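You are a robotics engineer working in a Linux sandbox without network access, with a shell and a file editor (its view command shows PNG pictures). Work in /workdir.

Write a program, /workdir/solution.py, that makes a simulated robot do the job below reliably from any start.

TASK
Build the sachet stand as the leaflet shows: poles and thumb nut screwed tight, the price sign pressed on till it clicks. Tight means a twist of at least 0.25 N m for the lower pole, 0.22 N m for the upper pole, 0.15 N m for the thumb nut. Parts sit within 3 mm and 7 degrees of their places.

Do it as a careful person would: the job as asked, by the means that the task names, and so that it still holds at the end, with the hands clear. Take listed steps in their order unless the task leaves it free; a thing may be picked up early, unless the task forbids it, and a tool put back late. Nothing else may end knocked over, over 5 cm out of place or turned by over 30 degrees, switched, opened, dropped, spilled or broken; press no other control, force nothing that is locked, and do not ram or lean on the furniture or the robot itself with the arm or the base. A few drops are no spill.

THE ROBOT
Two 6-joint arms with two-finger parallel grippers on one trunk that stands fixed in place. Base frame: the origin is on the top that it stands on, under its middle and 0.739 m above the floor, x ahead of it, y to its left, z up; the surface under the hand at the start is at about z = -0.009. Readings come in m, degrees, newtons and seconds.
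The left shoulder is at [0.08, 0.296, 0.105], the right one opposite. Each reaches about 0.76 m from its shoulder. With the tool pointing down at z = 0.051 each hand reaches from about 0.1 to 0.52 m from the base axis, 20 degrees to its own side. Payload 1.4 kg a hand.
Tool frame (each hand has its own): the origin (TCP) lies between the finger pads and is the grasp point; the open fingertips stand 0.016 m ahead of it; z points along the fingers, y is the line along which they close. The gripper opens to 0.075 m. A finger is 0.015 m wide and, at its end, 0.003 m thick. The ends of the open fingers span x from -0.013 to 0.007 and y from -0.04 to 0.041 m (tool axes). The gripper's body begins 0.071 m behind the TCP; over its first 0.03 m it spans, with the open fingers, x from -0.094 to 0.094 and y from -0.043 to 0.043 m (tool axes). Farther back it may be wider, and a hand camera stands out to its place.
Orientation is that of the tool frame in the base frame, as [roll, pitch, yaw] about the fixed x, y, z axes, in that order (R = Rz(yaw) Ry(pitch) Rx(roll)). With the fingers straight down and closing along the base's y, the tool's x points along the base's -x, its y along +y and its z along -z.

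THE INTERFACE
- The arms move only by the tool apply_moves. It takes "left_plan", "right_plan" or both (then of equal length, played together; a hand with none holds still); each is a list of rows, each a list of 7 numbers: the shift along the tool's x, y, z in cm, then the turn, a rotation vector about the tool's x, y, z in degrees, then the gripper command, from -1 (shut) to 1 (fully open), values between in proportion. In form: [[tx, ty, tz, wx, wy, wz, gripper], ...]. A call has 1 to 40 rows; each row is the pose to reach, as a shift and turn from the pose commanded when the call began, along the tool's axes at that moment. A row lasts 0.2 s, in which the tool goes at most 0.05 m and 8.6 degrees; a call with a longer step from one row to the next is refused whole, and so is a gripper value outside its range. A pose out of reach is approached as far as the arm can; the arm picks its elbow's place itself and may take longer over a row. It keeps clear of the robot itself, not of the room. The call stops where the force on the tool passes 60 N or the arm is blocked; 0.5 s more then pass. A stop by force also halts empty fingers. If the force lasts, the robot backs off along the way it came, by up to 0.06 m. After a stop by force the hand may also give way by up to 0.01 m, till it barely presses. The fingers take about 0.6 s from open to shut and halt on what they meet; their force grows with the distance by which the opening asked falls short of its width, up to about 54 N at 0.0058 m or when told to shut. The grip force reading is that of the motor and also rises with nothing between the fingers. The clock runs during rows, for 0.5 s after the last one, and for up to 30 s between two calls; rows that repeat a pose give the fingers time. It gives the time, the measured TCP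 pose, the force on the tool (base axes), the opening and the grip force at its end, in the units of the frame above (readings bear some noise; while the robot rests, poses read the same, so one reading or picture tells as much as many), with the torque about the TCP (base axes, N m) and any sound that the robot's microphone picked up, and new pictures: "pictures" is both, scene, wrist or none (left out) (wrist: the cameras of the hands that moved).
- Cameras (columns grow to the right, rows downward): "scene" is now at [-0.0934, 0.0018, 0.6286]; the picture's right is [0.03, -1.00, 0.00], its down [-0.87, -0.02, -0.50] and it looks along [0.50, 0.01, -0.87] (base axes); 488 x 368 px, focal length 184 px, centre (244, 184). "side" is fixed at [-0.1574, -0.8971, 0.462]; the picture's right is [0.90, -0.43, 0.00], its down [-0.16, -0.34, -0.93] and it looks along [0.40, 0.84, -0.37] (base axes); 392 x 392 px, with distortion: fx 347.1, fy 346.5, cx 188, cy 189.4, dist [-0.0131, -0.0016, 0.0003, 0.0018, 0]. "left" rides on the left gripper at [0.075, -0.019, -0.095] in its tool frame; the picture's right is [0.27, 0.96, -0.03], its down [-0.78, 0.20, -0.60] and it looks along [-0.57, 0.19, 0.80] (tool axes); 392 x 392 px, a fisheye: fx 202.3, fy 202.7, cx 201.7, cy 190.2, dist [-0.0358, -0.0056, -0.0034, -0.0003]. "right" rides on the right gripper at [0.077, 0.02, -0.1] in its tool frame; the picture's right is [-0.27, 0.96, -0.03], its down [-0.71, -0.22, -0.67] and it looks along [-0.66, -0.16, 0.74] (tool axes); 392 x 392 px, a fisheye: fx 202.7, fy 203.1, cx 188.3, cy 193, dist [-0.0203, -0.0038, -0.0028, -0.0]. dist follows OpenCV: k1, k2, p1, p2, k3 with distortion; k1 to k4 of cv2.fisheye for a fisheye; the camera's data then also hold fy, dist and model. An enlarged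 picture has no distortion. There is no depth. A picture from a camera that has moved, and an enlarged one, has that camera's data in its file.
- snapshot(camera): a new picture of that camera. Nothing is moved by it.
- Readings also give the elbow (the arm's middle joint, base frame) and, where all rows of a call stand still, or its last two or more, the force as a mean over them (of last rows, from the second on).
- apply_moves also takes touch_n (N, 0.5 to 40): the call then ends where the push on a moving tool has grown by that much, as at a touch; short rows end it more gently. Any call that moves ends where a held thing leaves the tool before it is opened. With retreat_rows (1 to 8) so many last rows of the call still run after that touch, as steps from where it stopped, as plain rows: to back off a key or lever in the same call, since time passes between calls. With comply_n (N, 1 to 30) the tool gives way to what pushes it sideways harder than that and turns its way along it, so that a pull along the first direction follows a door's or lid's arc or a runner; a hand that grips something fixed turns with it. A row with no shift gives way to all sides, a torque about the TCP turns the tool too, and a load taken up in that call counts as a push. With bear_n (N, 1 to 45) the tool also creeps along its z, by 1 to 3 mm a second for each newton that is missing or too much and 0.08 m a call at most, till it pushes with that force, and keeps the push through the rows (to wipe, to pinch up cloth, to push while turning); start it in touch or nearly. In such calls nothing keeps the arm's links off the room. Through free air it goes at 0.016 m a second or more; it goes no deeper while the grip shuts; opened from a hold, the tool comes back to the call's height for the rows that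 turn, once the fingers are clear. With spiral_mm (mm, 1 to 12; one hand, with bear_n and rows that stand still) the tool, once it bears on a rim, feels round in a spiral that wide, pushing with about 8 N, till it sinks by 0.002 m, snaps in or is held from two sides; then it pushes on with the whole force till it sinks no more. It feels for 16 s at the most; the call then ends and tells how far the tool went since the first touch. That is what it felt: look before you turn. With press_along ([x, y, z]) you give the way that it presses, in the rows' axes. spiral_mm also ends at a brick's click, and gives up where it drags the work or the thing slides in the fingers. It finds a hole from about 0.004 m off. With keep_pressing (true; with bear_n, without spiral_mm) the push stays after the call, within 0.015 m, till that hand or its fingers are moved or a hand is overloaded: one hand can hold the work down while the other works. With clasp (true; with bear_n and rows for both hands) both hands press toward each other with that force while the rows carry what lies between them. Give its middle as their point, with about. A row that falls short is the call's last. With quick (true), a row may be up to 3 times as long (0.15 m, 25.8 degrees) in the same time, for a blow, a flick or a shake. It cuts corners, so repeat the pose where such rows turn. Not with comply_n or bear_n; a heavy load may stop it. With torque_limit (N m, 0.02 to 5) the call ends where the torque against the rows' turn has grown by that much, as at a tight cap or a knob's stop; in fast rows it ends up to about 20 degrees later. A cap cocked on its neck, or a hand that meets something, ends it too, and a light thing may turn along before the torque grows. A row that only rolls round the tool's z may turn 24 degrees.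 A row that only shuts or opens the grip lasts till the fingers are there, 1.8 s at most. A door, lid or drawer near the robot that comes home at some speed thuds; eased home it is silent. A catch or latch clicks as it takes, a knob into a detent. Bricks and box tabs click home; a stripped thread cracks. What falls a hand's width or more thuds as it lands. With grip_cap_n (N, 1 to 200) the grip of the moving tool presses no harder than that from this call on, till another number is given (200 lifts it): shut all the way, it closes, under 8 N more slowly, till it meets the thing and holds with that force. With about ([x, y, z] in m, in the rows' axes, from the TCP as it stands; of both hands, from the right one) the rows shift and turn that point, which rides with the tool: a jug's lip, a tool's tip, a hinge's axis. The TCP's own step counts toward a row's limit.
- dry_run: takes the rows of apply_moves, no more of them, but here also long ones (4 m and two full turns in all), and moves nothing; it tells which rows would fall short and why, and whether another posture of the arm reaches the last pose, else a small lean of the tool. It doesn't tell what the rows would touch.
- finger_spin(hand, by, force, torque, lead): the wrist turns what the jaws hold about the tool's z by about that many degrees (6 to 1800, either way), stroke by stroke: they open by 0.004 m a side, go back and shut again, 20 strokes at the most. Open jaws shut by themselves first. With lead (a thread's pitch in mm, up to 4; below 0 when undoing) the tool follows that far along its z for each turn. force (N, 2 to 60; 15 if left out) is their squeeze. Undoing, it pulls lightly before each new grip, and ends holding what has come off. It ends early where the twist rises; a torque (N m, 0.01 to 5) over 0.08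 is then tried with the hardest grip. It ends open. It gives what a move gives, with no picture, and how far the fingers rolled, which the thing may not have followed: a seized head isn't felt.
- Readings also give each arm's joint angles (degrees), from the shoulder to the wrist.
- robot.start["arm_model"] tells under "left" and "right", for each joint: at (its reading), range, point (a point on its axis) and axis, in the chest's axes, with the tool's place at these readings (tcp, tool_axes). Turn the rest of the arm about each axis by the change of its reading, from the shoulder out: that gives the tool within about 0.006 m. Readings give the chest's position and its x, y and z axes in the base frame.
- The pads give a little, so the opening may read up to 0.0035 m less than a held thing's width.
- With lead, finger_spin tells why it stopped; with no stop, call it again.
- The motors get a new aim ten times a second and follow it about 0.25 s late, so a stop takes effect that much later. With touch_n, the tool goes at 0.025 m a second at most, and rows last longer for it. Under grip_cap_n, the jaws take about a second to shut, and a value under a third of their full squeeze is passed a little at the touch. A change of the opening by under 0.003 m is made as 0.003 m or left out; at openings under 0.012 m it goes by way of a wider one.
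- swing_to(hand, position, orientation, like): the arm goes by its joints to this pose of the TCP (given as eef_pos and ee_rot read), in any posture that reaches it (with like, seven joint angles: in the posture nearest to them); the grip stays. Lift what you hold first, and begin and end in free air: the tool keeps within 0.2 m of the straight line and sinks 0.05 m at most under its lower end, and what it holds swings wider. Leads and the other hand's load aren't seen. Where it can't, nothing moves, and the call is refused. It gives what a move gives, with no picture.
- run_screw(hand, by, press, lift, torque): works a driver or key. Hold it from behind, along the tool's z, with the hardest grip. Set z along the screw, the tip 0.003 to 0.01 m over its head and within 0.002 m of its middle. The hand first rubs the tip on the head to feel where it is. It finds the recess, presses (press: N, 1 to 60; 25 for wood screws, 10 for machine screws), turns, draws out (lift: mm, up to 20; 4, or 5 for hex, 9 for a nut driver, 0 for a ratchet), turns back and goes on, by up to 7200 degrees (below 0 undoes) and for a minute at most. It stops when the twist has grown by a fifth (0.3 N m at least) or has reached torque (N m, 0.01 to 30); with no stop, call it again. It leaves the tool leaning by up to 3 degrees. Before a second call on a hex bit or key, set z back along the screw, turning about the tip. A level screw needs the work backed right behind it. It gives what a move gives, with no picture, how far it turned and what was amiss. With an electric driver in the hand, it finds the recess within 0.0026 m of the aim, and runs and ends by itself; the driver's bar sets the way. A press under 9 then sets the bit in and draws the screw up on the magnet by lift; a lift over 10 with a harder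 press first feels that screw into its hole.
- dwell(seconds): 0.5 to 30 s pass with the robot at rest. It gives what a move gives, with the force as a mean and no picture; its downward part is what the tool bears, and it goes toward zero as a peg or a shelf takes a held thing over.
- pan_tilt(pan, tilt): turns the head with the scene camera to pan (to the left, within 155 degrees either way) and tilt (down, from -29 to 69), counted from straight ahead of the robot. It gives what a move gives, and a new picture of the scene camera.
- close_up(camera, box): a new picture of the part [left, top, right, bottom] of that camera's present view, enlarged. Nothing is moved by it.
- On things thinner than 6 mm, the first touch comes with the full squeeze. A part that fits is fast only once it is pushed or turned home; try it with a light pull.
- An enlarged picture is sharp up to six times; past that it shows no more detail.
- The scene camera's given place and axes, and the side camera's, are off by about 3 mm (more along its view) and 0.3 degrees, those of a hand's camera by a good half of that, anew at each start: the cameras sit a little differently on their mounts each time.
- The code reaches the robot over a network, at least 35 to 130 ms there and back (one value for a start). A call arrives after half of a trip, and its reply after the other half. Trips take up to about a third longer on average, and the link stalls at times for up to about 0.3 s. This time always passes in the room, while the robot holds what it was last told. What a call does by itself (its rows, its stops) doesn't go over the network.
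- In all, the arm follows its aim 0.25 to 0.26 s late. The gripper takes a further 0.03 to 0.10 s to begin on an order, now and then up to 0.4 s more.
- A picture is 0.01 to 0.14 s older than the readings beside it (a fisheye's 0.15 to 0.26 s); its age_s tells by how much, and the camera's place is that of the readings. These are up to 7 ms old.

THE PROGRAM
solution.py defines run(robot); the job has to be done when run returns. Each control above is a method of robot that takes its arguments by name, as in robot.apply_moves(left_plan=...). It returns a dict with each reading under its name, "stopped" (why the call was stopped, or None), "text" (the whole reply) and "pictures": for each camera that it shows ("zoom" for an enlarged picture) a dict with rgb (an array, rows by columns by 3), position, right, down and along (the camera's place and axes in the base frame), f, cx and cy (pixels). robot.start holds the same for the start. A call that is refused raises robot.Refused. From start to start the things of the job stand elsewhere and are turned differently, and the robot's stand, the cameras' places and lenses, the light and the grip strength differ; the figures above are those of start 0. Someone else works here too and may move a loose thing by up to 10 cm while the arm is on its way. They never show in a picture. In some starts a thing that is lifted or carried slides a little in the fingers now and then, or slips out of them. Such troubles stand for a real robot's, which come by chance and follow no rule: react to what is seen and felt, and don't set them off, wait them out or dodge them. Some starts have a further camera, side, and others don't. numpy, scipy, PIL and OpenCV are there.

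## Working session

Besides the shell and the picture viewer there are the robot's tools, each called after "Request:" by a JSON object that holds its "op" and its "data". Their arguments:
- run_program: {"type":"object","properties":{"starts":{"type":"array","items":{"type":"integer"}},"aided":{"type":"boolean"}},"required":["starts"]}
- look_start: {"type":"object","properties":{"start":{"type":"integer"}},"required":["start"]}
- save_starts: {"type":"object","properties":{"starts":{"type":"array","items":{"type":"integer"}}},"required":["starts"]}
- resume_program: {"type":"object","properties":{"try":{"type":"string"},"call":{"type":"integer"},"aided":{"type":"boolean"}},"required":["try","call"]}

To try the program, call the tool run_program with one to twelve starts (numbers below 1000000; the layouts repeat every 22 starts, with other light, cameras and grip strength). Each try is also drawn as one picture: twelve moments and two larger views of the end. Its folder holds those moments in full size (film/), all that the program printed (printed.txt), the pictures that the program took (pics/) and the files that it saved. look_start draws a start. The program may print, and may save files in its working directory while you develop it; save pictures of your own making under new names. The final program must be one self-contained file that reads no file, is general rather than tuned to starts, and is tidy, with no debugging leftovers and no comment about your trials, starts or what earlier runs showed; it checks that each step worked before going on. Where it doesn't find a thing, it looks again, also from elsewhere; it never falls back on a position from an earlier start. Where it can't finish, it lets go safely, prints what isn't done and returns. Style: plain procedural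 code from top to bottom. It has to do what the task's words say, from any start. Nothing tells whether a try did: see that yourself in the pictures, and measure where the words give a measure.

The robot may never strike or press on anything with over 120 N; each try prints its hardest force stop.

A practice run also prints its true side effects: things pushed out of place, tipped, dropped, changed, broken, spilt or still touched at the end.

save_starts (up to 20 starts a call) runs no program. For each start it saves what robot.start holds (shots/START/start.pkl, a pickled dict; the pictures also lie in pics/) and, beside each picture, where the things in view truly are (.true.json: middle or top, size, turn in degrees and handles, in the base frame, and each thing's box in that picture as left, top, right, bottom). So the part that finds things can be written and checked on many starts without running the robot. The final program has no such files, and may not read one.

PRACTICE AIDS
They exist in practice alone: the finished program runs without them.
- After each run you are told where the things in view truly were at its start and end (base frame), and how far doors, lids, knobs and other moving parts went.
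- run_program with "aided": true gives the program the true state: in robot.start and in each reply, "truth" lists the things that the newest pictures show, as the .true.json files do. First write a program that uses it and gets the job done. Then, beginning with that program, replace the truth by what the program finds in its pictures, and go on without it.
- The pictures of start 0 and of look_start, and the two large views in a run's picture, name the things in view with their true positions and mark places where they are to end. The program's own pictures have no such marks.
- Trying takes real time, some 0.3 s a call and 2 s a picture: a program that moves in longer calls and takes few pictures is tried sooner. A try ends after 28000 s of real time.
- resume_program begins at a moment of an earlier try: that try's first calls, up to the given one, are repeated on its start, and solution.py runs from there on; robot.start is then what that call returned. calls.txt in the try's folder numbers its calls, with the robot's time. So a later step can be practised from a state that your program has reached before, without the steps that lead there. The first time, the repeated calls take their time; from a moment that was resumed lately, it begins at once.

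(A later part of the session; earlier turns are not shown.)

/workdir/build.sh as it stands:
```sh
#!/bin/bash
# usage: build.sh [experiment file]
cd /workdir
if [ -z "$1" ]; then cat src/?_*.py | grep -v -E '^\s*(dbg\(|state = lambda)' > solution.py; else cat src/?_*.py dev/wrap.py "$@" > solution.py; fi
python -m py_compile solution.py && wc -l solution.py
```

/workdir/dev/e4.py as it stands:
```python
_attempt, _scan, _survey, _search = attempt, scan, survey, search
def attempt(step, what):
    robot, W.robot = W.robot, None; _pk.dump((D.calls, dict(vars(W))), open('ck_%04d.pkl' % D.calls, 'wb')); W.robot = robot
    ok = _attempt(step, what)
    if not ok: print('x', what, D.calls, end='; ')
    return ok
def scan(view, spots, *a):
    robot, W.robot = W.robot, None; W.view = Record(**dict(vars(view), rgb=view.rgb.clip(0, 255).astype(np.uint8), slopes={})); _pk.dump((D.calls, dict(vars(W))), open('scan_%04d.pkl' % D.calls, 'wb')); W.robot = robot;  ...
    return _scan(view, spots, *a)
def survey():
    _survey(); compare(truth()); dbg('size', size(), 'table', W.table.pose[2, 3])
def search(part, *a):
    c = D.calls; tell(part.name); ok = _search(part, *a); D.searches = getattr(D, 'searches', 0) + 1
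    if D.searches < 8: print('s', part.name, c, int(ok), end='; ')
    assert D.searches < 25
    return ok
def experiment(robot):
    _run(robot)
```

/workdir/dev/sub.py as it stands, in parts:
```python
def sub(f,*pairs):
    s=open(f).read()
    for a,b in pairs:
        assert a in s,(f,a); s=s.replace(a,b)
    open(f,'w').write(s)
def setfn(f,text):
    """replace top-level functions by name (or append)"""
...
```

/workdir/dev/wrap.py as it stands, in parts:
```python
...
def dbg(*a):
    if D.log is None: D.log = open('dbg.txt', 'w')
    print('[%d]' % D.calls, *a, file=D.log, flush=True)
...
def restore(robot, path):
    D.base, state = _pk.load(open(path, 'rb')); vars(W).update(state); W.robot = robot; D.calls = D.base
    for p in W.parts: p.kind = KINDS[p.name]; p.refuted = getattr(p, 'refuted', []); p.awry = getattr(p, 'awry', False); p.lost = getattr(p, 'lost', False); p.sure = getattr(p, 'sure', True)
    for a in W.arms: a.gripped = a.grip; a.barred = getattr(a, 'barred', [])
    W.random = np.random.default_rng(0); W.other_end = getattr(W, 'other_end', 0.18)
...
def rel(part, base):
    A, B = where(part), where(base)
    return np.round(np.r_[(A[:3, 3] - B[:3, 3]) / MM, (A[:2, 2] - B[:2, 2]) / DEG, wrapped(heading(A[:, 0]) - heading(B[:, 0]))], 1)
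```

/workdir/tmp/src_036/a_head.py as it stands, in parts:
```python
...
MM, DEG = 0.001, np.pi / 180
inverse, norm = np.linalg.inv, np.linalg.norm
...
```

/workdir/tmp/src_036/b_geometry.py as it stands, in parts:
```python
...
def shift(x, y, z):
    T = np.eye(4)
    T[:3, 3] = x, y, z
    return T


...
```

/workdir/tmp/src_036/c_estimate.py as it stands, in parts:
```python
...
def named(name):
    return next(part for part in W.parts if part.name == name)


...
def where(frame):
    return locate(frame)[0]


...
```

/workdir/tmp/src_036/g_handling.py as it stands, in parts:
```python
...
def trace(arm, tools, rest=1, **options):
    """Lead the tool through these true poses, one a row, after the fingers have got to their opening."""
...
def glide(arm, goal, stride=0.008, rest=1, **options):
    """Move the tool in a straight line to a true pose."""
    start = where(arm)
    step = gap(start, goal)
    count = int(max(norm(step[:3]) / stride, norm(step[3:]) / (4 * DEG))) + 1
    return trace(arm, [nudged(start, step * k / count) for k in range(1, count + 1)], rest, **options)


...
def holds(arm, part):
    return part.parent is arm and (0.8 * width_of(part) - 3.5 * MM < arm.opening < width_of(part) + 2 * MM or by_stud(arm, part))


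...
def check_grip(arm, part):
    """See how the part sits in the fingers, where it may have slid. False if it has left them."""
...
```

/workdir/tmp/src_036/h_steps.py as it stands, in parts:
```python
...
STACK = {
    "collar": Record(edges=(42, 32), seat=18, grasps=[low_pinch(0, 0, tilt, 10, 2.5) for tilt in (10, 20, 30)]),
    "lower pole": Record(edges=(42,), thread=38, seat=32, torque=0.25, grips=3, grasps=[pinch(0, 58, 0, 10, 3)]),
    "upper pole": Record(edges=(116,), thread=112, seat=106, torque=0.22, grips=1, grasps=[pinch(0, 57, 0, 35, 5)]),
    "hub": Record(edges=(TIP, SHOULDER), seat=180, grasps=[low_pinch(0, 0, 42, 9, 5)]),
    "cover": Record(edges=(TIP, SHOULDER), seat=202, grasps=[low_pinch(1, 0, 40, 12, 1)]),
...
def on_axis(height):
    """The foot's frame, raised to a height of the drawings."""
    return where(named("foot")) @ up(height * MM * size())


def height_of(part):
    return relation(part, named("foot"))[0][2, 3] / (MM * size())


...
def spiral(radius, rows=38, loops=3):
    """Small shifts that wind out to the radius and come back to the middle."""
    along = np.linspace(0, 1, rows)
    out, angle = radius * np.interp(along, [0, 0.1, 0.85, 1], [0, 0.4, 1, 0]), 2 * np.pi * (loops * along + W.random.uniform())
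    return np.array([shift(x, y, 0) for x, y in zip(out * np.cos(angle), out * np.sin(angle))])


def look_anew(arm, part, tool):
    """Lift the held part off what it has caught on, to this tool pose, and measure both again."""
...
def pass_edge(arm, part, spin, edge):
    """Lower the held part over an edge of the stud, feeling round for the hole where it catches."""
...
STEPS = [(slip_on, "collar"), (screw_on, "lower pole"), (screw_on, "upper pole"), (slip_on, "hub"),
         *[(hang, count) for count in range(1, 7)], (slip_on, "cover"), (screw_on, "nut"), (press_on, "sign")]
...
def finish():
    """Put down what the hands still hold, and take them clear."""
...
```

```bash
cd /workdir && cat src/f_motion.py && ./dv 036_start81 469 560 'EDGE|SEAT|STEP|HEIGHT' 200 | head -60
```

```text
# ---------------------------------------------------------------- moving

def beads(link, start, end, radius, count):
    return [(link, *point, radius) for point in np.linspace(start, end, count)]


def finger_beads():
    """Spheres (x, y, z, radius) that cover one finger, row by row from its tip."""
    rows = [(13, -3, 2, 3), (8, -8, 3, 3), (2, -13, 4, 3.2), (-6, -19, 4, 4),
            (-16, -26, 4, 5.5), (-28, -35, 4, 7.5), (-44, -50, 4, 10), (-60, -72, 5, 11)]
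    return np.array([(x, radius * 0.7 - 0.6, z, radius) for z, back, count, radius in rows
                     for x in np.linspace(7 - radius, back, count)]) * MM


FINGER_BEADS = finger_beads()
ARM_BEADS = np.array(
    beads(1, (0, 0, 70), (0, 0, 264), 55, 5) + beads(2, (30, 0, 45), (245, 0, 60), 52, 6)
    + beads(3, (0, 0, -40), (0, 0, -74), 44, 2) + beads(3, (35, 0, -70), (60, 0, -70), 40, 2)
    + beads(5, (-44, 0, -170), (-44, 0, -105), 35, 4) + beads(5, (0, 0, -125), (60, 0, -118), 16, 4)
    + beads(5, (88, -18, -110), (88, 18, -110), 23, 2)
    + [bead for x in (-81, -56, -30, -4) for bead in beads(5, (x, -31, -83), (x, 31, -83), 16, 4)])
OPEN_HAND = [(5, body) for body in hand_solids(75, 3)]
MAST = [(np.eye(4), disc(50, 0, 100), 1), (shift(0, 0, 0.1) @ turn("y", -14), disc(30, 0, 600), 1)]

# The robot keeps these beads of the left arm (mirrored for the right one) out of its trunk and the arm's first two links.
OWN_BEADS = np.array(
    [(2, 120, 0, 60, 30), (2, 173, 0, 57, 28), (2, 234, 0, 20, 37), (2, 283, 0, 30, 44),
     (3, -12, 0, -78, 30), (3, 77, 0, -25, 35), (5, 83, -19, -113, 26), (5, 103, -15, -93, 7)]
    + [(5, x, side * y, z, radius) for side in (-1, 1) for x, y, z, radius in
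       [(0, 56, -61, 19), (5, 45, -27, 16), (2, 41, 12, 16), (-36, 37, -29, 25), (-80, 50, -62, 26), (-50, 20, -66, 50)]])
TRUNK = [(shift(0.007, 0, 0), disc(32, 0, 70), 1), (MAST[1][0] @ shift(-0.007, 0, 0), disc(10, 0, 600), 1),
         *[(shift(0.061, y, 0), block((-29, 29), (-102, 102), (0, 51)), 1) for y in (-0.3, 0.3)]]
FIRST_LINKS = [[(np.eye(4), block((-34, 34), (-24, 24), (65, 147)), 1), (shift(0.018, 0, 0), disc(39, 90, 120), 1)],
               [(np.eye(4), block((-32, 32), (-12, 12), (-20, 300)), 1)]]


def parking(arm):
    """Joint angles that fold the arm out of the other's way."""
    return np.array([-12.0, -25, 85, 80, 0, 0])


def lookout(arm, choice):
    """Joint angles that leave the head a good view of the table; the two choices hide different spots."""
    return np.array([[-15.0 if arm.side > 0 else 0.0, 0, 60, 80, 0, 0], [12.0 * arm.side, -30, 85, 80, 0, 0]][choice])


def things(spared):
    """What stands on and round the table, as (pose, body, growth)."""
    return [(where(W.table) @ T, body, 1) for T, body in W.scenery + W.clutter] + [
        (where(part), body, size()) for part in W.parts for body in part.kind.bodies
        if part.found and not any(part is other for other in spared)]


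def obstacles(arm, spared, parked=False):
    """Everything that this arm must not touch; the other arm is taken where it is, or else as parked."""
    bodies = things([*spared] + [part for part in W.parts if part.parent is arm])
    other = other_arm(arm)
    links = link_poses(other.base.pose, parking(other) if parked else true_joints(other, other.q))
    return bodies + [(links[k], body, 1) for k, body in ARM_SOLIDS + OPEN_HAND]


def distance_to(bodies, points):
    """How far each point is from the nearest of the bodies; 0.2 m at the most."""
    flat = points.reshape(-1, 3).T.astype(np.float32, order="C")
    nearest, low, high = np.full(flat.shape[1], 0.2, np.float32), flat.min(1), flat.max(1)
    for T, body, growth in bodies:
        middle = T[:3, 3] + T[:3, :3] @ body.middle * growth
        if norm(middle - middle.clip(low, high)) < norm(body.half) + 0.12:
            x, y, z = np.abs(np.float32(T[:3, :3].T) @ (flat - np.float32(middle)[:, None]))
            if body.turned:
                x, y = np.sqrt(x * x + y * y), 0
            x, y, z = (value - float(half * growth) for value, half in zip((x, y, z), body.half))
            outside = np.sqrt(np.maximum(x, 0) ** 2 + np.maximum(y, 0) ** 2 + np.maximum(z, 0) ** 2)
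            nearest = np.minimum(nearest, outside + np.minimum(np.maximum(np.maximum(x, y), z), 0))
    return nearest.reshape(points.shape[:-1])


def own_room(arm, links, load):
    """For each set of link poses, how far the arm and the beads of its load are from where the robot would meet itself."""
    groups = [(k, OWN_BEADS[OWN_BEADS[:, 0] == k, 1:] * [1, arm.side, 1, 1] * MM) for k in (2, 3, 5)]
    groups += [(5, group + [0, 0, 0, 0.012]) for group in load]
    points = np.concatenate([carry(links[k], group[:, :3]) for k, group in groups], axis=1)
    room, wrist = distance_to(TRUNK, points), len(groups[0][1])
    for link, bodies in zip(links, FIRST_LINKS):
        room[:, wrist:] = np.minimum(room[:, wrist:], distance_to(bodies, carry(inverse(link), points[:, wrist:])))
    ahead_of_shoulder = (inverse(links[0]) @ links[4])[:, 0, 3] - 0.04
    return np.minimum((room - np.concatenate([group[:, 3] for _, group in groups])).min(1), ahead_of_shoulder)


def clearance(arm, q, bodies, opening=None, loaded=True):
    """For each set of true joint angles, the least distance to the bodies, to the table and to the robot itself."""
    q = np.atleast_2d(q)
    links = link_poses(arm.base.pose, q)
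    finger = FINGER_BEADS + [0, (arm.opening if opening is None else opening) / 2, 0, 0]
    load = [carry(scaled(part.pose), part.kind.corners[::max(3, len(part.kind.corners) // 24) | 1]) @ np.eye(3, 4)
            for part in W.parts if part.parent is arm and loaded]
    groups = [(k, ARM_BEADS[ARM_BEADS[:, 0] == k, 1:] * MM) for k in (1, 2, 3, 5)]
    groups.append((5, np.vstack([finger, finger * [1, -1, 1, 1], *load])))
    points = np.concatenate([carry(links[k], group[:, :3]) for k, group in groups], axis=1)
    radii = np.concatenate([group[:, 3] for _, group in groups])
    own = np.minimum(own_room(arm, links, load) + 5 * MM, own_room(arm, link_poses(arm.nominal, q - W.x[arm.offset]), []))
    return [(distance_to(bodies, points) - radii).min(1), (points[..., 2] - W.table.pose[2, 3] - radii).min(1), own]


def order(control, **arguments):
    """Run one of the robot's controls and take in its readings."""
    W.reply = getattr(W.robot, control)(**arguments)
    for sound in re.findall(r"\b(click|snap|pop)\b", W.reply["text"].partition("heard")[2].partition("\n")[0]):
        W.clicked = sound != "pop"
    for arm in W.arms:
        note_joints(arm, joints_for(arm.nominal, read_pose(W.reply, arm.name)))
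        arm.opening = W.reply[arm.name + "_grip_width"]
    return W.reply


def relax(arm):
    """Command the pose that the tool has got to, so that it presses on nothing and the command is known."""
    pose = read_pose(W.reply, arm.name)
    with contextlib.suppress(W.robot.Refused):
        order("swing_to", hand=arm.name, position=W.reply[arm.name + "_eef_pos"], orientation=W.reply[arm.name + "_ee_rot"])
    arm.aim = pose


def send(arm, aims, **options):
    """Command the tool through these poses, one a row where a row can go so far. False if the robot stopped on the way."""
    aims = list(aims)
    while aims:
        rows, row = [], np.zeros(6)
        while aims and len(rows) < 40 and norm(row[3:]) < 140 * DEG:
            step = gap(np.eye(4), inverse(arm.aim) @ aims[0]) - row
            excess = max(1, norm(step[:3]) / 0.045, norm(step[3:]) / (8 * DEG))
            row, aims = row + step / excess, aims if excess > 1 else aims[1:]
            rows.append([*(row[:3] * 100).tolist(), *(row[3:] / DEG).tolist(), arm.grip])
        reply = order("apply_moves", **{arm.name + "_plan": rows}, **options)
        arm.aim, arm.gripped = arm.aim @ nudged(np.eye(4), row), arm.grip
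        if reply["stopped"] or "out of reach" in reply["text"]:
            short = norm((read_pose(reply, arm.name) - arm.aim)[:3, 3]) > 0.02
            relax(arm)
            if reply["stopped"] or short:
                return False
    return True


def between(arm, start, end, stride, angle):
    """Joint angles from start (left out) to end, such that the tool goes so far (m, degrees) at most from one to the next."""
    tools = link_poses(arm.nominal, np.linspace(start, end, 13))[5]
    steps = np.array([gap(A, B) for A, B in zip(tools, tools[1:])])
    count = 12 * max(norm(steps[:, :3], axis=1).max() / stride, norm(steps[:, 3:], axis=1).max() / (angle * DEG))
    return np.linspace(start, end, int(max(count, np.abs(end - start).max() / (1.5 * angle))) + 2)[1:]


def friction(arm, q):
    """By how many degrees each joint trails its aim at q, going backward and going forward."""
    reach = 0.79 * np.sin(q[1] * DEG) + 0.5 * np.sin((q[1] + q[2] - 14) * DEG)
    hand = 0.13 * np.sin((180 - q[1] - q[2] - q[3]) * DEG)
    band = [0.3, 0.3 + 0.9 * abs(reach + hand), 0.95, 0.5 + 5.5 * abs(hand), 0.62 + 0.7 * abs(np.sin(q[4] * DEG)), 0.52]
    return np.outer([-1, 1], band) - [0, 0.05, 0.15, 0, 0, 0] + arm.drag


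def follow(arm, path, rest=1, free=True, **options):
    """Lead the motors along a path of joint angles, aiming as far ahead of it as their friction holds them back."""
    start = last = arm.q
    lead, sense, aims = joints_for(arm.nominal, arm.aim) - start, np.zeros(6), []
    for q in path:
        going, (back, forth) = np.abs(q - last) > 0.08, friction(arm, q)
        sense, last = np.where(going, np.sign(q - last), sense), np.where(going, q, last)
        lead = np.where(going, np.where(sense > 0, forth, back), lead)
        aims.append(np.clip(q + lead, *JOINT_RANGE))
    if not send(arm, link_poses(arm.nominal, np.array(aims + aims[-1:] * rest))[5], **options):
        return False
    short = np.clip(path[-1] - arm.q, -0.4, 0.4)
    if free and rest and not options and norm(W.reply[arm.name + "_contact_force"]) < 6:
        arm.drag = np.clip(arm.drag + np.array([sense < 0, sense > 0]) * short * 0.5, -0.7, 0.7)
    return True


def raised(arm, q, rise, back=0):
    """Joint angles that lift the tool from q and draw it back along its fingers."""
    return joints_for(arm.nominal, shift(0, 0, rise) @ link_poses(arm.nominal, q)[5] @ shift(0, 0, -back))


def detours(arm, ways):
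    """Ideas for leading one of these ways on by a stop: first straight up or back from their start, then at random."""
    start = ways[0][0]
    for way in (0.04, 0), (0, 0.06), (0.1, 0), (0.05, 0.09), (0.2, 0):
        yield ways[0], raised(arm, start, *way)
    while True:
        way = ways[W.random.integers(len(ways))]
        yield way, way[-1] - [0, 22, 0, 0, 0, 0]
        yield way, way[-1] * [1, 0, 0, 0, 0, 1] + W.random.uniform([0, -35, 55, 30, 0, 0], [0, 10, 110, 85, 0, 0])
        yield way, way[-1] + W.random.normal(0, [8, 8, 10, 15, 15, 25]) * W.random.uniform(0.3, 2)


def route(arm, goal):
    """Stops for the true joint angles on a way to the goal that keeps clear of everything, or None."""
    ends, bodies = np.array([true_joints(arm, arm.q), goal]), obstacles(arm, ())
    tight, places = np.array(clearance(arm, ends, bodies)) - 1.5 * MM, link_poses(arm.nominal, ends)[5][:, :3, 3]

    def clear(start, end):
        path = between(arm, start, end, 0.02, 8)
        away = norm(link_poses(arm.nominal, path)[5][:, None, :3, 3] - places, axis=2)
        wanted = (np.minimum(tight[:, None], 12 * MM) + 0.15 * np.maximum(away - 0.04, 0)).min(2)
        wanted[2] = min(tight[2].min(), 15 * MM)
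        return (clearance(arm, path, bodies) >= np.minimum(wanted, 22 * MM)).all()

    trees = [[[q]] for q in ends]
    ideas, stops = [detours(arm, tree) for tree in trees], list(ends) if clear(*ends) else None
    for side in [0, 1] * 300:
        if stops:
            break
        way, q = next(ideas[side])
        q = np.clip(q, *(JOINT_RANGE + [[3], [-3]] + W.x[arm.offset]))
        if not np.isnan(q).any() and clear(way[-1], q):
            trees[side].append(way + [q])
            nearest = sorted(trees[1 - side], key=lambda other: norm((other[-1] - q)[:5]))[:4]
            stops = next(((way + [q] + other[::-1])[::1 - 2 * side] for other in nearest if clear(q, other[-1])), None)
    for k in range(len(stops or ()) - 2, 0, -1):
        if clear(stops[k - 1], stops[k + 1]):
            del stops[k]
    return stops and stops[1:]


def travel(arm, goal, rest=3):
    """Bring the arm through free air to these true joint angles."""
    stops = route(arm, goal)
    if stops is None:
        return False
    stops = [read_joints(arm, stop) for stop in stops]
    whole = follow(arm, np.vstack([between(arm, a, b, 0.032, 5) for a, b in zip([arm.q] + stops, stops)]), rest)
    dbg('MISS', np.abs(arm.q - stops[-1]).max().round(1), rest)
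    if whole and np.abs(arm.q - stops[-1]).max() > 1.5:
        relax(arm)
    return whole


def park(arm):
    return np.abs(true_joints(arm, arm.q) - parking(arm)).max() < 3 or travel(arm, parking(arm), 0)


def allowed(arm, tool):
    """Whether the robot lets the tool go to a true pose near its own body; a pose that it refuses is barred from then on."""
    q = joints_for(arm.base.pose, tool)
    if min(clearance(arm, q, obstacles(arm, W.parts))[::2]) > 0.04:
        return True
    folded = read_joints(arm, q) + [-arm.side, -1, 2, 2, 0, 0]
    steps = [gap(np.eye(4), inverse(arm.aim) @ T) for T in link_poses(arm.nominal, np.linspace(arm.q, folded, 7))[5]]
    rows = [[*(step[:3] * 100).tolist(), *(step[3:] / DEG).tolist(), arm.grip] for step in steps[1:]]
    try:
        answer = W.robot.dry_run(**{arm.name + "_plan": rows})["text"]
    except W.robot.Refused:
        return True
    if "last pose" in answer and "body" in answer:
        arm.barred.append(q)
        return False
    return True


def viewpoints(arm, places, worth, height):
    """Free postures with the tool above a height, best first, and which of the places the hand's camera faces from each."""
    q = W.random.uniform([-110, -20, 60, 20, -45, -110], [60, 40, 125, 85, 45, 110], (5000, 6)) * [arm.side, 1, 1, 1, 1, 1]
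    tools = link_poses(arm.base.pose, q)[5]
    eyes = tools @ arm.camera.pose
    seen = carry(inverse(eyes), places)
    distance = norm(seen, axis=2)
    good = (seen[..., 2] > 0.7 * distance) & (seen[..., 1] < -0.05 * distance) & (distance < 0.42)
    keep = np.argsort(-worth(good, eyes) * (tools[:, 2, 3] > height), kind="stable")[:300]
    keep = keep[np.min(clearance(arm, q[keep], obstacles(arm, ())), axis=0) > 0.055]
    return q[keep], good[keep]


def calibrate(arm, views):
    """Look at the coloured parts from very different postures, which shows the errors of the arm and of its camera."""
    parts = [part for part in W.parts if part.found and part.kind.colour in PAINTS]
    places, done = np.array([where(part)[:3, 3] for part in parts]).reshape(-1, 3), [true_joints(arm, arm.q)]
    q, good = viewpoints(arm, places, lambda good, _: np.minimum(good.sum(1), 4), 0.1)
    worth = np.minimum(good.sum(1), 4)
    for _ in range(min(3 * views, len(q))):
        best = np.argmax(worth * np.min([norm((q - other) * [1, 2, 1, 1, 1.5, 0.6], axis=1) for other in done], axis=0))
        worth[best] = 0
        if len(done) <= views and travel(arm, q[best]):
            done.append(q[best])
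            distance = norm(places - where(arm.camera)[:3, 3], axis=1)
            for k in sorted(np.flatnonzero(good[best]), key=lambda k: (parts[k].name == "hook", distance[k]))[:4]:
                look(arm.camera, parts[k], draws=8 * (len(done) < 4))
[469] STEP hub False
[487] EDGE hub 232.7 0 [-.3 .7 241.2 -.3 .2 -72.1] 231.01582877439182
[489] EDGE hub 232.7 1 [.3 .1 237.3 0. -0. -72.1] 227.21729163230668
[490] EDGE hub 210.6 0 [.8 -.2 218.4 -.4 .3 -72.2] 209.09844793053503
[492] EDGE hub 210.6 1 [1.1 -1.5 217.6 -.6 .5 -72.1] 208.42264025750285
[499] EDGE hub 210.6 2 [.9 -.1 218.6 -.7 .5 -72.2] 209.333392322349
[501] EDGE hub 210.6 3 [.4 .2 217.7 -.4 .4 -72.2] 208.48775297664815
[508] EDGE hub 210.6 4 [1.2 0. 218.7 -.9 .6 -72.1] 209.40626462491167
[510] EDGE hub 210.6 5 [.3 -.7 218.3 -.9 .4 -72.1] 209.09181533789095
[517] EDGE hub 210.6 6 [1. -.8 218.5 -1. .6 -72.1] 209.28196786699814
[519] EDGE hub 210.6 7 [-.1 -1.3 217.9 -.8 .8 -72.3] 208.70872810451064
[520] STEP hub False
[538] EDGE hub 232.7 0 [.7 -.1 237.7 -.1 .1 -72.3] 227.63088535359537
[539] EDGE hub 210.6 0 [.8 -.3 218.5 -.6 .4 -72.2] 209.23779501371638
[541] EDGE hub 210.6 1 [.6 -.6 218.3 -.6 .6 -72.2] 209.04232340050498
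[548] EDGE hub 210.6 2 [1.3 -.3 218.9 -.7 .4 -72.2] 209.61235653799264
[550] EDGE hub 210.6 3 [.4 -.3 218.6 -.8 .6 -72.3] 209.33323282758775
[557] EDGE hub 210.6 4 [1. -.6 218.7 -.8 .6 -72.3] 209.43367663292918
[559] EDGE hub 210.6 5 [.3 -.3 218.5 -.7 .4 -72.3] 209.28567991025812
```

```bash
cd /workdir && cat dv ev && cat dev/wrap.py && grep -h -E 'EDGE (hub|cover|collar)' runs/03[46]_*/dbg.txt | awk '{print $2,$3,$4,$5}' | sort | uniq -c | head -50
```

```text
#!/bin/bash
# dv run from to [pattern]
f=$(ls -d /workdir/runs/$1*|head -1)/dbg.txt
awk -v a=$2 -v b=$3 '{n=substr($1,2)+0; if ($1 ~ /^\[/) k=n; if (k>=a && k<=b) print}' $f | grep -E "${4:-.}" | sed -E "s/apply_moves \{'(l|r)[a-z]*_plan': /mv \1 /; s/  +/ /g; s/, /,/g; s/\[ /[/g; s/ \]/]/g; s/([^0-9])0\.([0-9])/\1.\2/g" | cut -c1-${5:-260}
#!/bin/bash
# ev RUN : stops, sounds and searches of each try
for d in /workdir/runs/$1*; do echo -n "$(basename $d | cut -c10-): "; grep -E 'stopped|heard|SEARCH|STEP.*False|PLAN push|REFUSED' $d/dbg.txt | sed -E 's/^(\[[0-9]+\]).*(held thing left).*/\1left/; s/^(\[[0-9]+\]).*heard:? *([a-z ,]*).*/\1\2/; s/^(\[[0-9]+\]).*(stopped.{0,50}).*/\1\2/; s/ SEARCH /S:/; s/ STEP (.*) False/X:\1/; s/ PLAN push.*/push/' | cut -c1-70 | tr '\n' ' ' | cut -c1-${2:-500}; echo; done

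# ======== development wrapper ========
import pickle as _pk, time as _time, traceback as _tb, os as _os
np.set_printoptions(precision=2, suppress=True, linewidth=170)
D = Record(calls=0, zooms=0, log=None, truth={}, fits=0, events=[], t0=_time.time())
NAMES={'stand foot':'foot','collar':'collar','slotted hub':'hub','hook arm':'hook','hub cover':'cover','lower pole':'lower pole','upper pole':'upper pole','thumb nut':'nut','price sign':'sign'}
def dbg(*a):
    if D.log is None: D.log = open('dbg.txt', 'w')
    print('[%d]' % D.calls, *a, file=D.log, flush=True)
_STD = ('t:', 'left_', 'right_', 'chest', 'head', 'left joints', 'right joints')
class Spy:
    def __init__(self, robot):
        self._r, self.start, self.Refused = robot, robot.start, robot.Refused
    def __getattr__(self, name):
        def call(**kw):
            try: r = getattr(self._r, name)(**kw)
            except self.Refused as e:
                dbg('REFUSED', name, e); raise
            D.calls += 1; D.zooms += name == 'close_up'
            if name not in ('close_up', 'snapshot', 'dry_run'):
                h = kw.get('hand') or ('left' if 'left_plan' in kw else 'right')
                extra = [l for l in r['text'].split('\n') if not l.startswith(_STD)]
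                dbg('  ', name, {k: (len(v) if 'plan' in k else np.round(v, 2).tolist() if not isinstance(v, str) else v) for k, v in kw.items()}, 't', r['t'], r[h + '_eef_pos'], 'F', r[h + '_contact_force'], 'M', r[h + '_ft_torque'], 'w', r[h + '_grip_width'], r[h + '_grip_force'], *extra)
                D.events.append(('move', D.calls, {k: v for k, v in r.items() if k not in ('pictures', 'text', 'truth')}, {a.name: a.aim for a in W.arms}, name, kw))
            if name == 'dry_run' and 'every' not in r['text']: dbg('DRY', r['text'][:300].replace('\n', ' '))
            if r.get('truth'): D.last = r['truth']
            return r
        return call
_match = match
def match(view, part, play, draws=0):
    fit = _match(view, part, play, draws)
    if fit is None:
        dbg('fit', view.camera.name, part.name, None); return fit
    H, m = measurement(view.camera, part, fit)
    g = gap(relation(part, view.camera)[0], fit.pose)
    txt = '%s %s sup %.2f sh %.2f sur %.0f' % (view.camera.name, part.name, fit.support, fit.share, surprise(H, m))
    dbg('fit', txt, 'mm', np.round(g[:3] / MM, 1), 'deg', np.round(g[3:] / DEG, 1))
    D.events.append(('fit', D.calls, view.camera.name, [p is part for p in W.parts].index(True) if any(p is part for p in W.parts) else -1, fit.pose, fit.rates, fit.misfit, fit.support, fit.share, size(), D.zooms - 1, part.name))
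    if view.rgb.shape[1] < 500:
        im = np.clip(view.rgb * 1.3, 0, 255).astype(np.uint8)[..., ::-1].copy()
        for u, w in zip(fit.edges.pixels, fit.weight):
            cv2.circle(im, tuple(np.round(u * 16).astype(int).tolist()), 12, (255, 255, 255) if w > 0.3 else (255, 0, 255), -1, cv2.LINE_AA, 4)
        cv2.putText(im, '%d %s' % (D.calls, txt), (2, 12), 0, 0.42, (0, 255, 255), 1, cv2.LINE_AA)
        D.fits += 1; cv2.imwrite('fit_%04d_%03d.jpg' % (D.calls, D.fits % 1000), im)
    return fit
def checkpoint(name):
    robot, W.robot = W.robot, None
    _pk.dump((D.calls, dict(vars(W))), open('ck_%s.pkl' % name, 'wb')); W.robot = robot
    dbg('CHECKPOINT', name); print(name[:5], D.calls, end='; ')
def restore(robot, path):
    D.base, state = _pk.load(open(path, 'rb')); vars(W).update(state); W.robot = robot; D.calls = D.base
    for p in W.parts: p.kind = KINDS[p.name]; p.refuted = getattr(p, 'refuted', []); p.awry = getattr(p, 'awry', False); p.lost = getattr(p, 'lost', False); p.sure = getattr(p, 'sure', True)
    for a in W.arms: a.gripped = a.grip; a.barred = getattr(a, 'barred', [])
    W.random = np.random.default_rng(0); W.other_end = getattr(W, 'other_end', 0.18)
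def truth(name=None, camera='scene'):
    T = W.robot.snapshot(camera=camera).get('truth', [])
    return [t for t in T if name is None or NAMES.get(t['name']) in name]
def tell(*names):
    for t in truth(names): dbg('TRUTH', t['name'], t['centre'], 'yaw', t['yaw'], 'tilt', t['tilt'], t['foot_top_z'])
def tpose(t, sc):
    k = KINDS[NAMES[t['name']]]; R = turn('z', t['yaw'])
    if t['tilt'] > 45: return shift(*t['centre'][:2], 0.0125 * sc) @ R @ turn('y', 90) @ shift(0, 0, -k.middle[2] * sc)
    return shift(*t['centre'][:2], 0) @ R @ shift(-k.middle[0] * sc, 0, 0)
def compare(T):
    for p in W.parts:
        c = carry(scaled(where(p)), p.kind.middle[None])[0]
        t = min([t for t in T if NAMES.get(t['name']) == p.name], key=lambda t: norm(c - t['centre']), default=None)
        if t and p.found: dbg('CMP', p.name, np.round((c - t['centre']) / MM, 1), 'yaw %.0f/%.0f' % (heading(where(p)[:, 0]), t['yaw']), 'tilt', t['tilt'])
_run = globals().get('run')
def run(robot):
    try: experiment(Spy(robot))
    except Exception: print(_tb.format_exc()[-200:]); dbg(_tb.format_exc())
    _pk.dump(D.events, open('events.pkl', 'wb')); print('calls', D.calls, 'real s', round(_time.time() - D.t0))
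def rel(part, base):
    A, B = where(part), where(base)
    return np.round(np.r_[(A[:3, 3] - B[:3, 3]) / MM, (A[:2, 2] - B[:2, 2]) / DEG, wrapped(heading(A[:, 0]) - heading(B[:, 0]))], 1)
     24 EDGE collar 32 0
      9 EDGE collar 32 1
     24 EDGE collar 42 0
      2 EDGE collar 42 1
     23 EDGE cover 210.6 0
     10 EDGE cover 210.6 1
     23 EDGE cover 232.7 0
     30 EDGE hub 210.6 0
     16 EDGE hub 210.6 1
      7 EDGE hub 210.6 2
      7 EDGE hub 210.6 3
      7 EDGE hub 210.6 4
      7 EDGE hub 210.6 5
      7 EDGE hub 210.6 6
      7 EDGE hub 210.6 7
     30 EDGE hub 232.7 0
      5 EDGE hub 232.7 1
```

```bash
cd /workdir && grep -n -A32 "^def measurement" src/d_vision.py && grep -n -A28 "^def check_grip" src/g_handling.py && ./dv 036_start137 440 510 'STEP|PLAN|SEARCH|fit|stopped|MISS|GRIP' 170 | tail -40
```

```text
225:def measurement(camera, part, fit):
226-    """A fit as rows for the Kalman filter."""
227-    T, H = relation(part, camera)
228-    blur = fit.rates[:, :6] * spread(0.1 + 0.3 * norm(T[:3, 3]), 0.25)
229-    if part.kind.colour not in HUES:
230-        blur = np.c_[2 * blur, fit.rates[:, :3] @ carry(T, part.kind.middle[None])[0] * 0.02]
231-    whiten = inverse(np.linalg.cholesky(np.eye(7) + blur @ blur.T))
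232-    return whiten @ fit.rates @ with_size(H), whiten @ (fit.misfit + fit.rates[:, :6] @ gap(T, fit.pose))
233-
234-
235-def judge(view, part, play=None, draws=0):
236-    """Measure a part in a picture. True if it is there, False if it is not, None if the picture can't tell."""
237-    play = part.play if play is None else play
238-    fit = match(view, part, play, draws)
239-    if fit is None or fit.share < 0.25:
240-        return None
241-    if fit.support < NEEDED.get(part.kind.colour, 0.45):
242-        return False
243-    H, misfit = measurement(view.camera, part, fit)
244-    if surprise(H, misfit) > 22:
245-        before = W.P.copy()
246-        loosen(part, play)
247-        if surprise(H, misfit) > 45:
248-            W.P = before
249-            return False
250-    absorb(H, misfit)
251-    return True
252-
253-
254-def close_up(camera, points, margin):
255-    """An enlarged picture round points given in the camera's axes, or None if they are out of its view."""
256-    if np.median(points[:, 2] / norm(points, axis=1)) < 0.5:
257-        return None
199:def check_grip(arm, part):
200-    """See how the part sits in the fingers, where it may have slid. False if it has left them."""
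201-    if not holds(arm, part):
202-        work_fingers(arm, span(part))
203-        return lose(part)
204-    if by_stud(arm, part) and not slid(part):
205-        hold = 90 * MM if arm.opening > 9 * MM else part.kind.height - 5 * MM
206-        part.pose = part.pose @ up(inverse(part.pose)[2, 3] - hold * size())
207-        loosen(part, 3 * HELD)
208-    loosen(part, HELD / 5)
209-    if not look(arm.camera, part, draws=4):
210-        look(arm.camera, part, 3 * HELD, 30)
211-    return True
212-
213-
214-def let_go(arm, part):
215-    """Take the load off the arm, then open the fingers: first a little, so that they steady the part, then wide."""
216-    send(arm, [read_pose(W.reply, arm.name)] * 2)
217-    work_fingers(arm, max(width_of(part) + 4 * MM, 0.0125))
218-    work_fingers(arm, span(part))
219-
220-
221-def pick(arm, part, grasp):
222-    """Take the part off the table by this grasp and lift it."""
223-    part.grasp, part.rest = grasp, resting(part, where(part))
224-    set_opening(arm, span(part))
225-    if not go_to(arm, standoff(part, where(part), where(part) @ grasp, 0.05)):
226-        return False
227-    seen = look(arm.camera, part, draws=6)
[446] fit left lower pole sup .49 sh .56 sur 0 mm [.1 -.3 -.2] deg [0. -.4 .2]
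[447] fit left upper pole sup .68 sh .75 sur 7 mm [.4 -.5 .3] deg [-.5 9.8 -2.8]
[460] fit left lower pole sup .40 sh .65 sur 3 mm [2.3 -1.3 -1.] deg [-1. 7.6 -2.2]
[461] fit left upper pole sup .70 sh .74 sur 8 mm [-.5 0. -.9] deg [.7 5.9 -1.6]
[462] fit scene lower pole sup .54 sh .53 sur 1 mm [-.2 .4 -0.] deg [0. .2 .1]
[486] fit left lower pole sup .46 sh .55 sur 1 mm [.7 1. 1.] deg [-.7 7.5 -2.]
[487] fit left upper pole sup .62 sh .91 sur 2 mm [-.3 -.7 .1] deg [1.6 -8.9 2.6]
[488] fit scene lower pole sup .56 sh .53 sur 3 mm [.9 .9 -1.3] deg [-.7 -4.6 -8.]
[488] STEP upper pole True
[488] PLAN hub left -.74 False
[489] MISS .6 3
[490] fit left hub sup .57 sh 1.00 sur 7 mm [-2.4 -.2 1.2] deg [-0. -0. .2]
[492] fit left hub sup .58 sh 1.00 sur 5 mm [1. .4 .8] deg [-.1 0. .2]
[498] fit left hub sup .53 sh .83 sur 1 mm [.1 .2 .5] deg [.4 -0. -.1]
[499] fit scene lower pole sup .56 sh .54 sur 2 mm [.3 .6 -1.] deg [-.7 -4.6 -8.]
[500] fit scene upper pole sup .63 sh .92 sur 3 mm [-.5 -.3 1.7] deg [-.6 -8.3 -12.7]
[501] MISS .3 3
[502] fit left hub sup .49 sh .82 sur 34 mm [-.4 -1.8 3.8] deg [1.9 .4 -.8]
[502] STEP hub False
[503] fit left hub sup .51 sh .78 sur 0 mm [.1 -0. .6] deg [.2 -1.1 .2]
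[504] fit left hub sup .51 sh .77 sur 0 mm [-0. -.1 .2] deg [.3 -1.1 0.]
[506] MISS .5 3
[507] fit left hub sup .46 sh .83 sur 0 mm [-0. 0. .3] deg [.1 -0. .1]
```

```bash
cd /workdir && cat > tmp/p1.py <<'EOF'
import sys; sys.path.insert(0,'dev')
from sub import *
setfn('src/h_steps.py', '''def pass_edge(arm, part, spin, edge):
    """Lower the held part over an edge of the stud. Where it catches, feel round for the hole, ever wider and harder."""
    def tool(height):
        return shift(*lead, 0) @ on_axis(edge + height) @ spin @ inverse(part.pose)

    job, lead = STACK[part.name], np.zeros(2)
    room = edge - max(stop for stop in (*job.edges, getattr(job, "thread", job.seat)) if stop < edge)
    for count in range(8):
        deeper = min(count // 2 * 3, 6) * (room > 8)
        if count % 2:
            trace(arm, spiral((2.4 + 0.6 * count) * MM) @ tool(-4 - deeper), free=False)
        elif count and not look_anew(arm, part, tool(3)):
            return False
        glide(arm, tool(-5.5 - deeper), 0.002, free=False)
        dbg('EDGE', part.name, edge, count, rel(part, named('foot')), height_of(part))
        if height_of(part) < edge - 2.5 - deeper / 3:
            return holds(arm, part) or check_grip(arm, part)
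        lead = np.clip(lead - (where(part) - on_axis(0))[:2, 3] / 2, -3 * MM, 3 * MM)
    return False
''')
EOF
cat dev/sub.py; python3 tmp/p1.py; diff src/h_steps.py tmp/src_036/h_steps.py; ls runs/036_start81/ck_*
```

```text
def sub(f,*pairs):
    s=open(f).read()
    for a,b in pairs:
        assert a in s,(f,a); s=s.replace(a,b)
    open(f,'w').write(s)
def setfn(f,text):
    """replace top-level functions by name (or append)"""
    import re
    s=open(f).read()
    for blk in re.split(r'\n\n\n(?=def )',text.strip('\n')):
        name=re.match(r'def (\w+)',blk).group(1)
        m=re.search(r'^def %s\(.*?(?=\n\n\n\S|\Z)'%name,s,re.S|re.M)
        s=(s[:m.start()]+blk+s[m.end():]) if m else s.rstrip('\n')+'\n\n\n'+blk
    open(f,'w').write(s.rstrip('\n')+'\n')
def movefn(f,name,before):
    import re
    s=open(f).read()
    m=re.search(r'^def %s\(.*?(?=\n\n\n\S|\n*\Z)'%name,s,re.S|re.M); blk=m.group(0)
    s=s[:m.start()-3]+s[m.end():]
    i=s.index('def %s('%before); s=s[:i]+blk+'\n\n\n'+s[i:]
    open(f,'w').write(s.rstrip('\n')+'\n')
def takefn(f,name):
    import re
    s=open(f).read()
    m=re.search(r'^def %s\(.*?(?=\n\n\n\S|\n*\Z)'%name,s,re.S|re.M); blk=m.group(0)
    s=s[:m.start()]+s[m.end():].lstrip('\n')
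    open(f,'w').write(s.rstrip('\n')+'\n'); return blk
def putfn(f,blk,before):
    s=open(f).read(); i=s.index('\ndef %s('%before)+1
    open(f,'w').write(s[:i]+blk+'\n\n\n'+s[i:])
103c103
<     """Lower the held part over an edge of the stud. Where it catches, feel round for the hole, ever wider and harder."""
---
>     """Lower the held part over an edge of the stud, feeling round for the hole where it catches."""
107,108c107
<     job, lead = STACK[part.name], np.zeros(2)
<     room = edge - max(stop for stop in (*job.edges, getattr(job, "thread", job.seat)) if stop < edge)
---
>     lead = np.zeros(2)
110d108
<         deeper = min(count // 2 * 3, 6) * (room > 8)
112c110
<             trace(arm, spiral((2.4 + 0.6 * count) * MM) @ tool(-4 - deeper), free=False)
---
>             trace(arm, spiral((2.5 + count / 2) * MM) @ tool(-4), free=False)
115c113
<         glide(arm, tool(-5.5 - deeper), 0.002, free=False)
---
>         glide(arm, tool(-5.5), 0.002, free=False)
117c115
<         if height_of(part) < edge - 2.5 - deeper / 3:
---
>         if height_of(part) < edge - 2.5:
runs/036_start81/ck_0055.pkl
runs/036_start81/ck_0093.pkl
runs/036_start81/ck_0290.pkl
runs/036_start81/ck_0411.pkl
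runs/036_start81/ck_0469.pkl
runs/036_start81/ck_0520.pkl
runs/036_start81/ck_0569.pkl
runs/036_start81/ck_0620.pkl
runs/036_start81/ck_0671.pkl
```

```bash
cd /workdir && cat > dev/e8.py <<'EOF'
def experiment(robot):
    restore(robot, '/workdir/runs/036_start81/ck_0411.pkl')
    left = list(STEPS)[3:]
    while left and any(attempt(*left[0]) for _ in range(6)):
        left.pop(0)
    finish(); print('left', len(left))
EOF
./build.sh dev/e4.py dev/e8.py
```

```text
2397 solution.py
```

Request:
{"op": "resume_program", "data": {"try": "036_start81", "call": 411}}

```text
start 81: the program ran to its end; ended at 1959 s after 685 calls; force stops 0; side effects: none; picture: runs/039_start81/film.png
truly, at the start (base frame, m): stand foot middle [0.368, 0.06, 0.013], turned 90.0 degrees; collar middle [0.449, 0.222, -0.002], turned 154.0 degrees; slotted hub middle [0.337, 0.452, 0.003], turned -76.0 degrees; hook arm middle [0.459, 0.382, 0.005], turned 25.0 degrees; hook arm middle [0.074, 0.105, 0.005], turned -11.0 degrees; hook arm middle [0.483, 0.312, 0.005], turned 172.0 degrees; hook arm middle [0.177, 0.045, 0.005], turned -158.0 degrees; hook arm middle [0.381, 0.271, 0.005], turned 5.0 degrees; hook arm middle [0.293, 0.377, 0.005], turned -48.0 degrees; hub cover middle [0.472, -0.204, -0.005], turned -10.0 degrees; lower pole middle [0.476, 0.097, 0.004], turned 121.0 degrees; upper pole middle [0.364, -0.094, 0.057], turned -101.0 degrees; thumb nut middle [0.275, -0.044, -0.003], turned -56.0 degrees; price sign middle [0.108, -0.032, 0.008], turned 165.0 degrees; rosette middle [0.336, -0.254, 0.0], turned -139.0 degrees; rosette middle [0.334, -0.352, 0.0], turned -132.0 degrees
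truly, at the end (base frame, m): stand foot middle [0.368, 0.06, 0.013], turned 86.0 degrees; collar middle [0.367, 0.059, 0.017], turned 131.0 degrees; slotted hub middle [0.367, 0.06, 0.191], turned 163.0 degrees; hook arm middle [0.327, 0.022, 0.197], turned -137.0 degrees; hook arm middle [0.408, 0.097, 0.197], turned 43.0 degrees; hook arm middle [0.355, 0.114, 0.197], turned 103.0 degrees; hook arm middle [0.379, 0.006, 0.197], turned -77.0 degrees; hook arm middle [0.315, 0.076, 0.197], turned 163.0 degrees; hook arm middle [0.42, 0.043, 0.197], turned -17.0 degrees; hub cover middle [0.368, 0.059, 0.207], turned -25.0 degrees; lower pole middle [0.368, 0.06, 0.068], turned -108.0 degrees; upper pole middle [0.368, 0.06, 0.168], turned 88.0 degrees; thumb nut middle [0.368, 0.06, 0.218], turned -97.0 degrees; price sign middle [0.368, 0.06, 0.242], turned -73.0 degrees; plug-in bulb middle [0.236, -0.369, 0.001], turned -80.0 degrees; rosette middle [0.334, -0.352, 0.0], turned -132.0 degrees
x sign 1043; left 0
calls 1096 real s 2664
```

```bash
cd /workdir && ./dv 039 411 1100 'EDGE|SEAT|STEP|HEIGHT|PRESS|heard|stopped' 200 | cut -c1-200; uptime; nproc
```

```text
[436] EDGE hub 232.7 0 [.1 -.3 236.8 .2 .1 -69.8] 226.74294821714605
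[437] EDGE hub 210.6 0 [-0. -.8 218.5 -.6 .3 -69.8] 209.247545328075
[439] EDGE hub 210.6 1 [2.4 -.9 211.7 -.1 0. -69.6] 202.71281930933793
[442] SEAT -.13687185595452434
[449] HEIGHT hub True -.28487716996113477
[449] STEP hub True
[518] STEP 1 True
[599] STEP 2 True
[665] STEP 3 True
[732] STEP 4 True
[794] STEP 5 True
[852] STEP 6 True
[905] EDGE cover 232.7 0 [-.1 .2 236.3 -0. -.1 6.6] 226.5863967975661
[906] EDGE cover 210.6 0 [0. .1 213.7 -.2 .1 6.6] 204.87449686425975
[907] SEAT .05896228870622622
[913] HEIGHT cover True -.7631515835159917
[913] STEP cover True
[931] EDGE nut 232.7 0 [-.1 .4 236.1 .1 -.1 -19.9] 226.40477284311623
[932] EDGE nut 227 0 [-0. .3 229.9 .1 -.1 -20.] 220.51153055290638
[1027] HEIGHT nut True -.07528900436963681
[1027] STEP nut True
[1043] STEP sign False
[1080] EDGE sign 232.7 0 [.4 -.1 237.2 -.1 -0. 124.8] 227.44387466904377
[1081] EDGE sign 230 0 [.7 .5 234.4 -.1 0. 124.7] 224.77111736664293
[1083] PRESS 6 0 [-.7 .3 231.4 .4 -.2 124.6] 221.88326643887822
[1084] PRESS 10 0 [-1.5 .4 230.2 .6 -.2 124.6] 220.7627635522846
[1085] PRESS 14 0 [-3. 1. 228.4 1. -.4 124.5] 218.98530967417122
[1086] PRESS 18 0 [-3.4 1. 226.8 1.3 -.6 124.5] 217.5163102355855
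[1087] PRESS 18 3 [-3.8 3.2 224.8 1.3 -2.1 125.] 215.55887204757923
[1088] mv l 26} t 1949.5 [.3612,.0553,.2454] F [1.3,.2,16.7] M [-.28,.19,-.09] w .0442 50.2 heard: snap
[1088] PRESS 22 3 [-5.3 -.4 219.1 2.7 -.8 124.] 210.08999470276837
[1095] HEIGHT sign True .24608758472194836
[1095] STEP sign True
 11:21:00 up 19:58,  0 users,  load average: 0.08, 0.07, 0.01
2
```

```bash
cd /workdir && ./dv 039 1027 1044 'STEP|PLAN|fit|SEARCH' 170; cat > dev/e8.py <<'EOF'
def experiment(robot):
    restore(robot, '/workdir/runs/036_start81/ck_0469.pkl')
    attempt(slip_on, "hub")
EOF
./build.sh dev/e4.py dev/e8.py
```

```text
[1027] fit left nut sup .50 sh .50 sur 6 mm [.4 -.5 1.6] deg [.1 -7.5 .8]
[1027] STEP nut True
[1027] PLAN sign left -.75 False
[1030] fit scene sign sup .76 sh 1.00 sur 1 mm [-0. .1 -.1] deg [0. .4 .3]
[1033] fit left sign sup .63 sh 1.00 sur 6 mm [.6 .7 -1.1] deg [-.5 -1.4 .2]
[1035] fit left sign sup .54 sh 1.00 sur 3 mm [-.2 .5 -.2] deg [-.3 1. -.2]
[1039] fit left sign sup .57 sh .69 sur 0 mm [.4 .4 .1] deg [-.6 -.4 .1]
[1040] fit scene cover sup .78 sh .32 sur 3 mm [.5 -.8 1.7] deg [-.4 3.5 5.6]
[1041] fit scene nut sup .71 sh .29 sur 2 mm [-.2 .6 .1] deg [.4 -1.5 -1.4]
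[1043] fit left sign sup .47 sh .65 sur 66 mm [-.7 -2.7 3.5] deg [5. -1.5 .2]
[1043] STEP sign False
[1044] fit left sign sup .50 sh .63 sur 4 mm [-.1 -.3 2.3] deg [-.6 .5 -.6]
2394 solution.py
```

Request:
{"op": "resume_program", "data": {"try": "036_start81", "call": 469}}

```text
start 81: the program ran to its end; ended at 1046 s after 49 calls; force stops 0; side effects: none; picture: runs/040_start81/film.png
truly, at the start (base frame, m): stand foot middle [0.368, 0.06, 0.013], turned 90.0 degrees; collar middle [0.449, 0.222, -0.002], turned 154.0 degrees; slotted hub middle [0.337, 0.452, 0.003], turned -76.0 degrees; hook arm middle [0.459, 0.382, 0.005], turned 25.0 degrees; hook arm middle [0.074, 0.105, 0.005], turned -11.0 degrees; hook arm middle [0.483, 0.312, 0.005], turned 172.0 degrees; hook arm middle [0.177, 0.045, 0.005], turned -158.0 degrees; hook arm middle [0.381, 0.271, 0.005], turned 5.0 degrees; hook arm middle [0.293, 0.377, 0.005], turned -48.0 degrees; hub cover middle [0.472, -0.204, -0.005], turned -10.0 degrees; lower pole middle [0.476, 0.097, 0.004], turned 121.0 degrees; upper pole middle [0.364, -0.094, 0.057], turned -101.0 degrees; thumb nut middle [0.275, -0.044, -0.003], turned -56.0 degrees; price sign middle [0.108, -0.032, 0.008], turned 165.0 degrees; rosette middle [0.336, -0.254, 0.0], turned -139.0 degrees; rosette middle [0.334, -0.352, 0.0], turned -132.0 degrees
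truly, at the end (base frame, m): stand foot middle [0.368, 0.06, 0.013], turned 86.0 degrees; collar middle [0.367, 0.059, 0.017], turned 131.0 degrees; slotted hub middle [0.367, 0.059, 0.191], turned -136.0 degrees; hook arm middle [0.459, 0.382, 0.005], turned 25.0 degrees; hook arm middle [0.074, 0.105, 0.005], turned -11.0 degrees; hook arm middle [0.483, 0.312, 0.005], turned 172.0 degrees; hook arm middle [0.177, 0.045, 0.005], turned -158.0 degrees; hook arm middle [0.381, 0.271, 0.005], turned 5.0 degrees; hook arm middle [0.293, 0.377, 0.005], turned -48.0 degrees; hub cover middle [0.472, -0.204, -0.005], turned -10.0 degrees; lower pole middle [0.368, 0.06, 0.068], turned -107.0 degrees; upper pole middle [0.368, 0.06, 0.168], turned 89.0 degrees; thumb nut middle [0.275, -0.044, -0.003], turned -56.0 degrees; price sign middle [0.108, -0.032, 0.008], turned 165.0 degrees; plug-in bulb middle [0.236, -0.369, 0.001], turned -80.0 degrees; rosette middle [0.334, -0.352, 0.0], turned -132.0 degrees
calls 518 real s 106
```

```bash
cd /workdir && ./dv 040 411 1100 'EDGE|SEAT|STEP|HEIGHT|PRESS|heard|stopped' 200
```

```text
[487] EDGE hub 232.7 0 [.5 -0. 238.9 -.2 .2 -72.1] 228.76703861158694
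[488] EDGE hub 210.6 0 [.8 -.2 218.3 -.5 .4 -72.1] 209.06129366234492
[490] EDGE hub 210.6 1 [1.2 0. 217.8 -.4 .3 -72.] 208.546066774792
[497] EDGE hub 210.6 2 [.8 -1. 218.4 -1.3 .8 -72.4] 209.0979434335434
[499] EDGE hub 210.6 3 [.3 -.6 217.5 -.9 .6 -72.3] 208.28585202942554
[506] EDGE hub 210.6 4 [1.2 -.6 218. -1.7 1.4 -72.] 208.77208197915306
[508] EDGE hub 210.6 5 [2.2 -1.7 212.9 -1.1 .8 -72.2] 203.88745389397914
[511] SEAT .6198540713454008
[518] HEIGHT hub True -.25338776041752453
[518] STEP hub True
```

```bash
cd /workdir && python3 - <<'EOF'
import sys; sys.path.insert(0,'dev')
from sub import *
sub('src/h_steps.py', ("deeper = min(count // 2 * 3, 6) * (room > 8)", "deeper = 6 if count > 2 and room > 8 else 0"))
EOF
cp -r src tmp/src_041; ./build.sh dev/e4.py; df -h . | tail -1
```

```text
2391 solution.py
/dev/vda        252G   22G   60G  27% /
```

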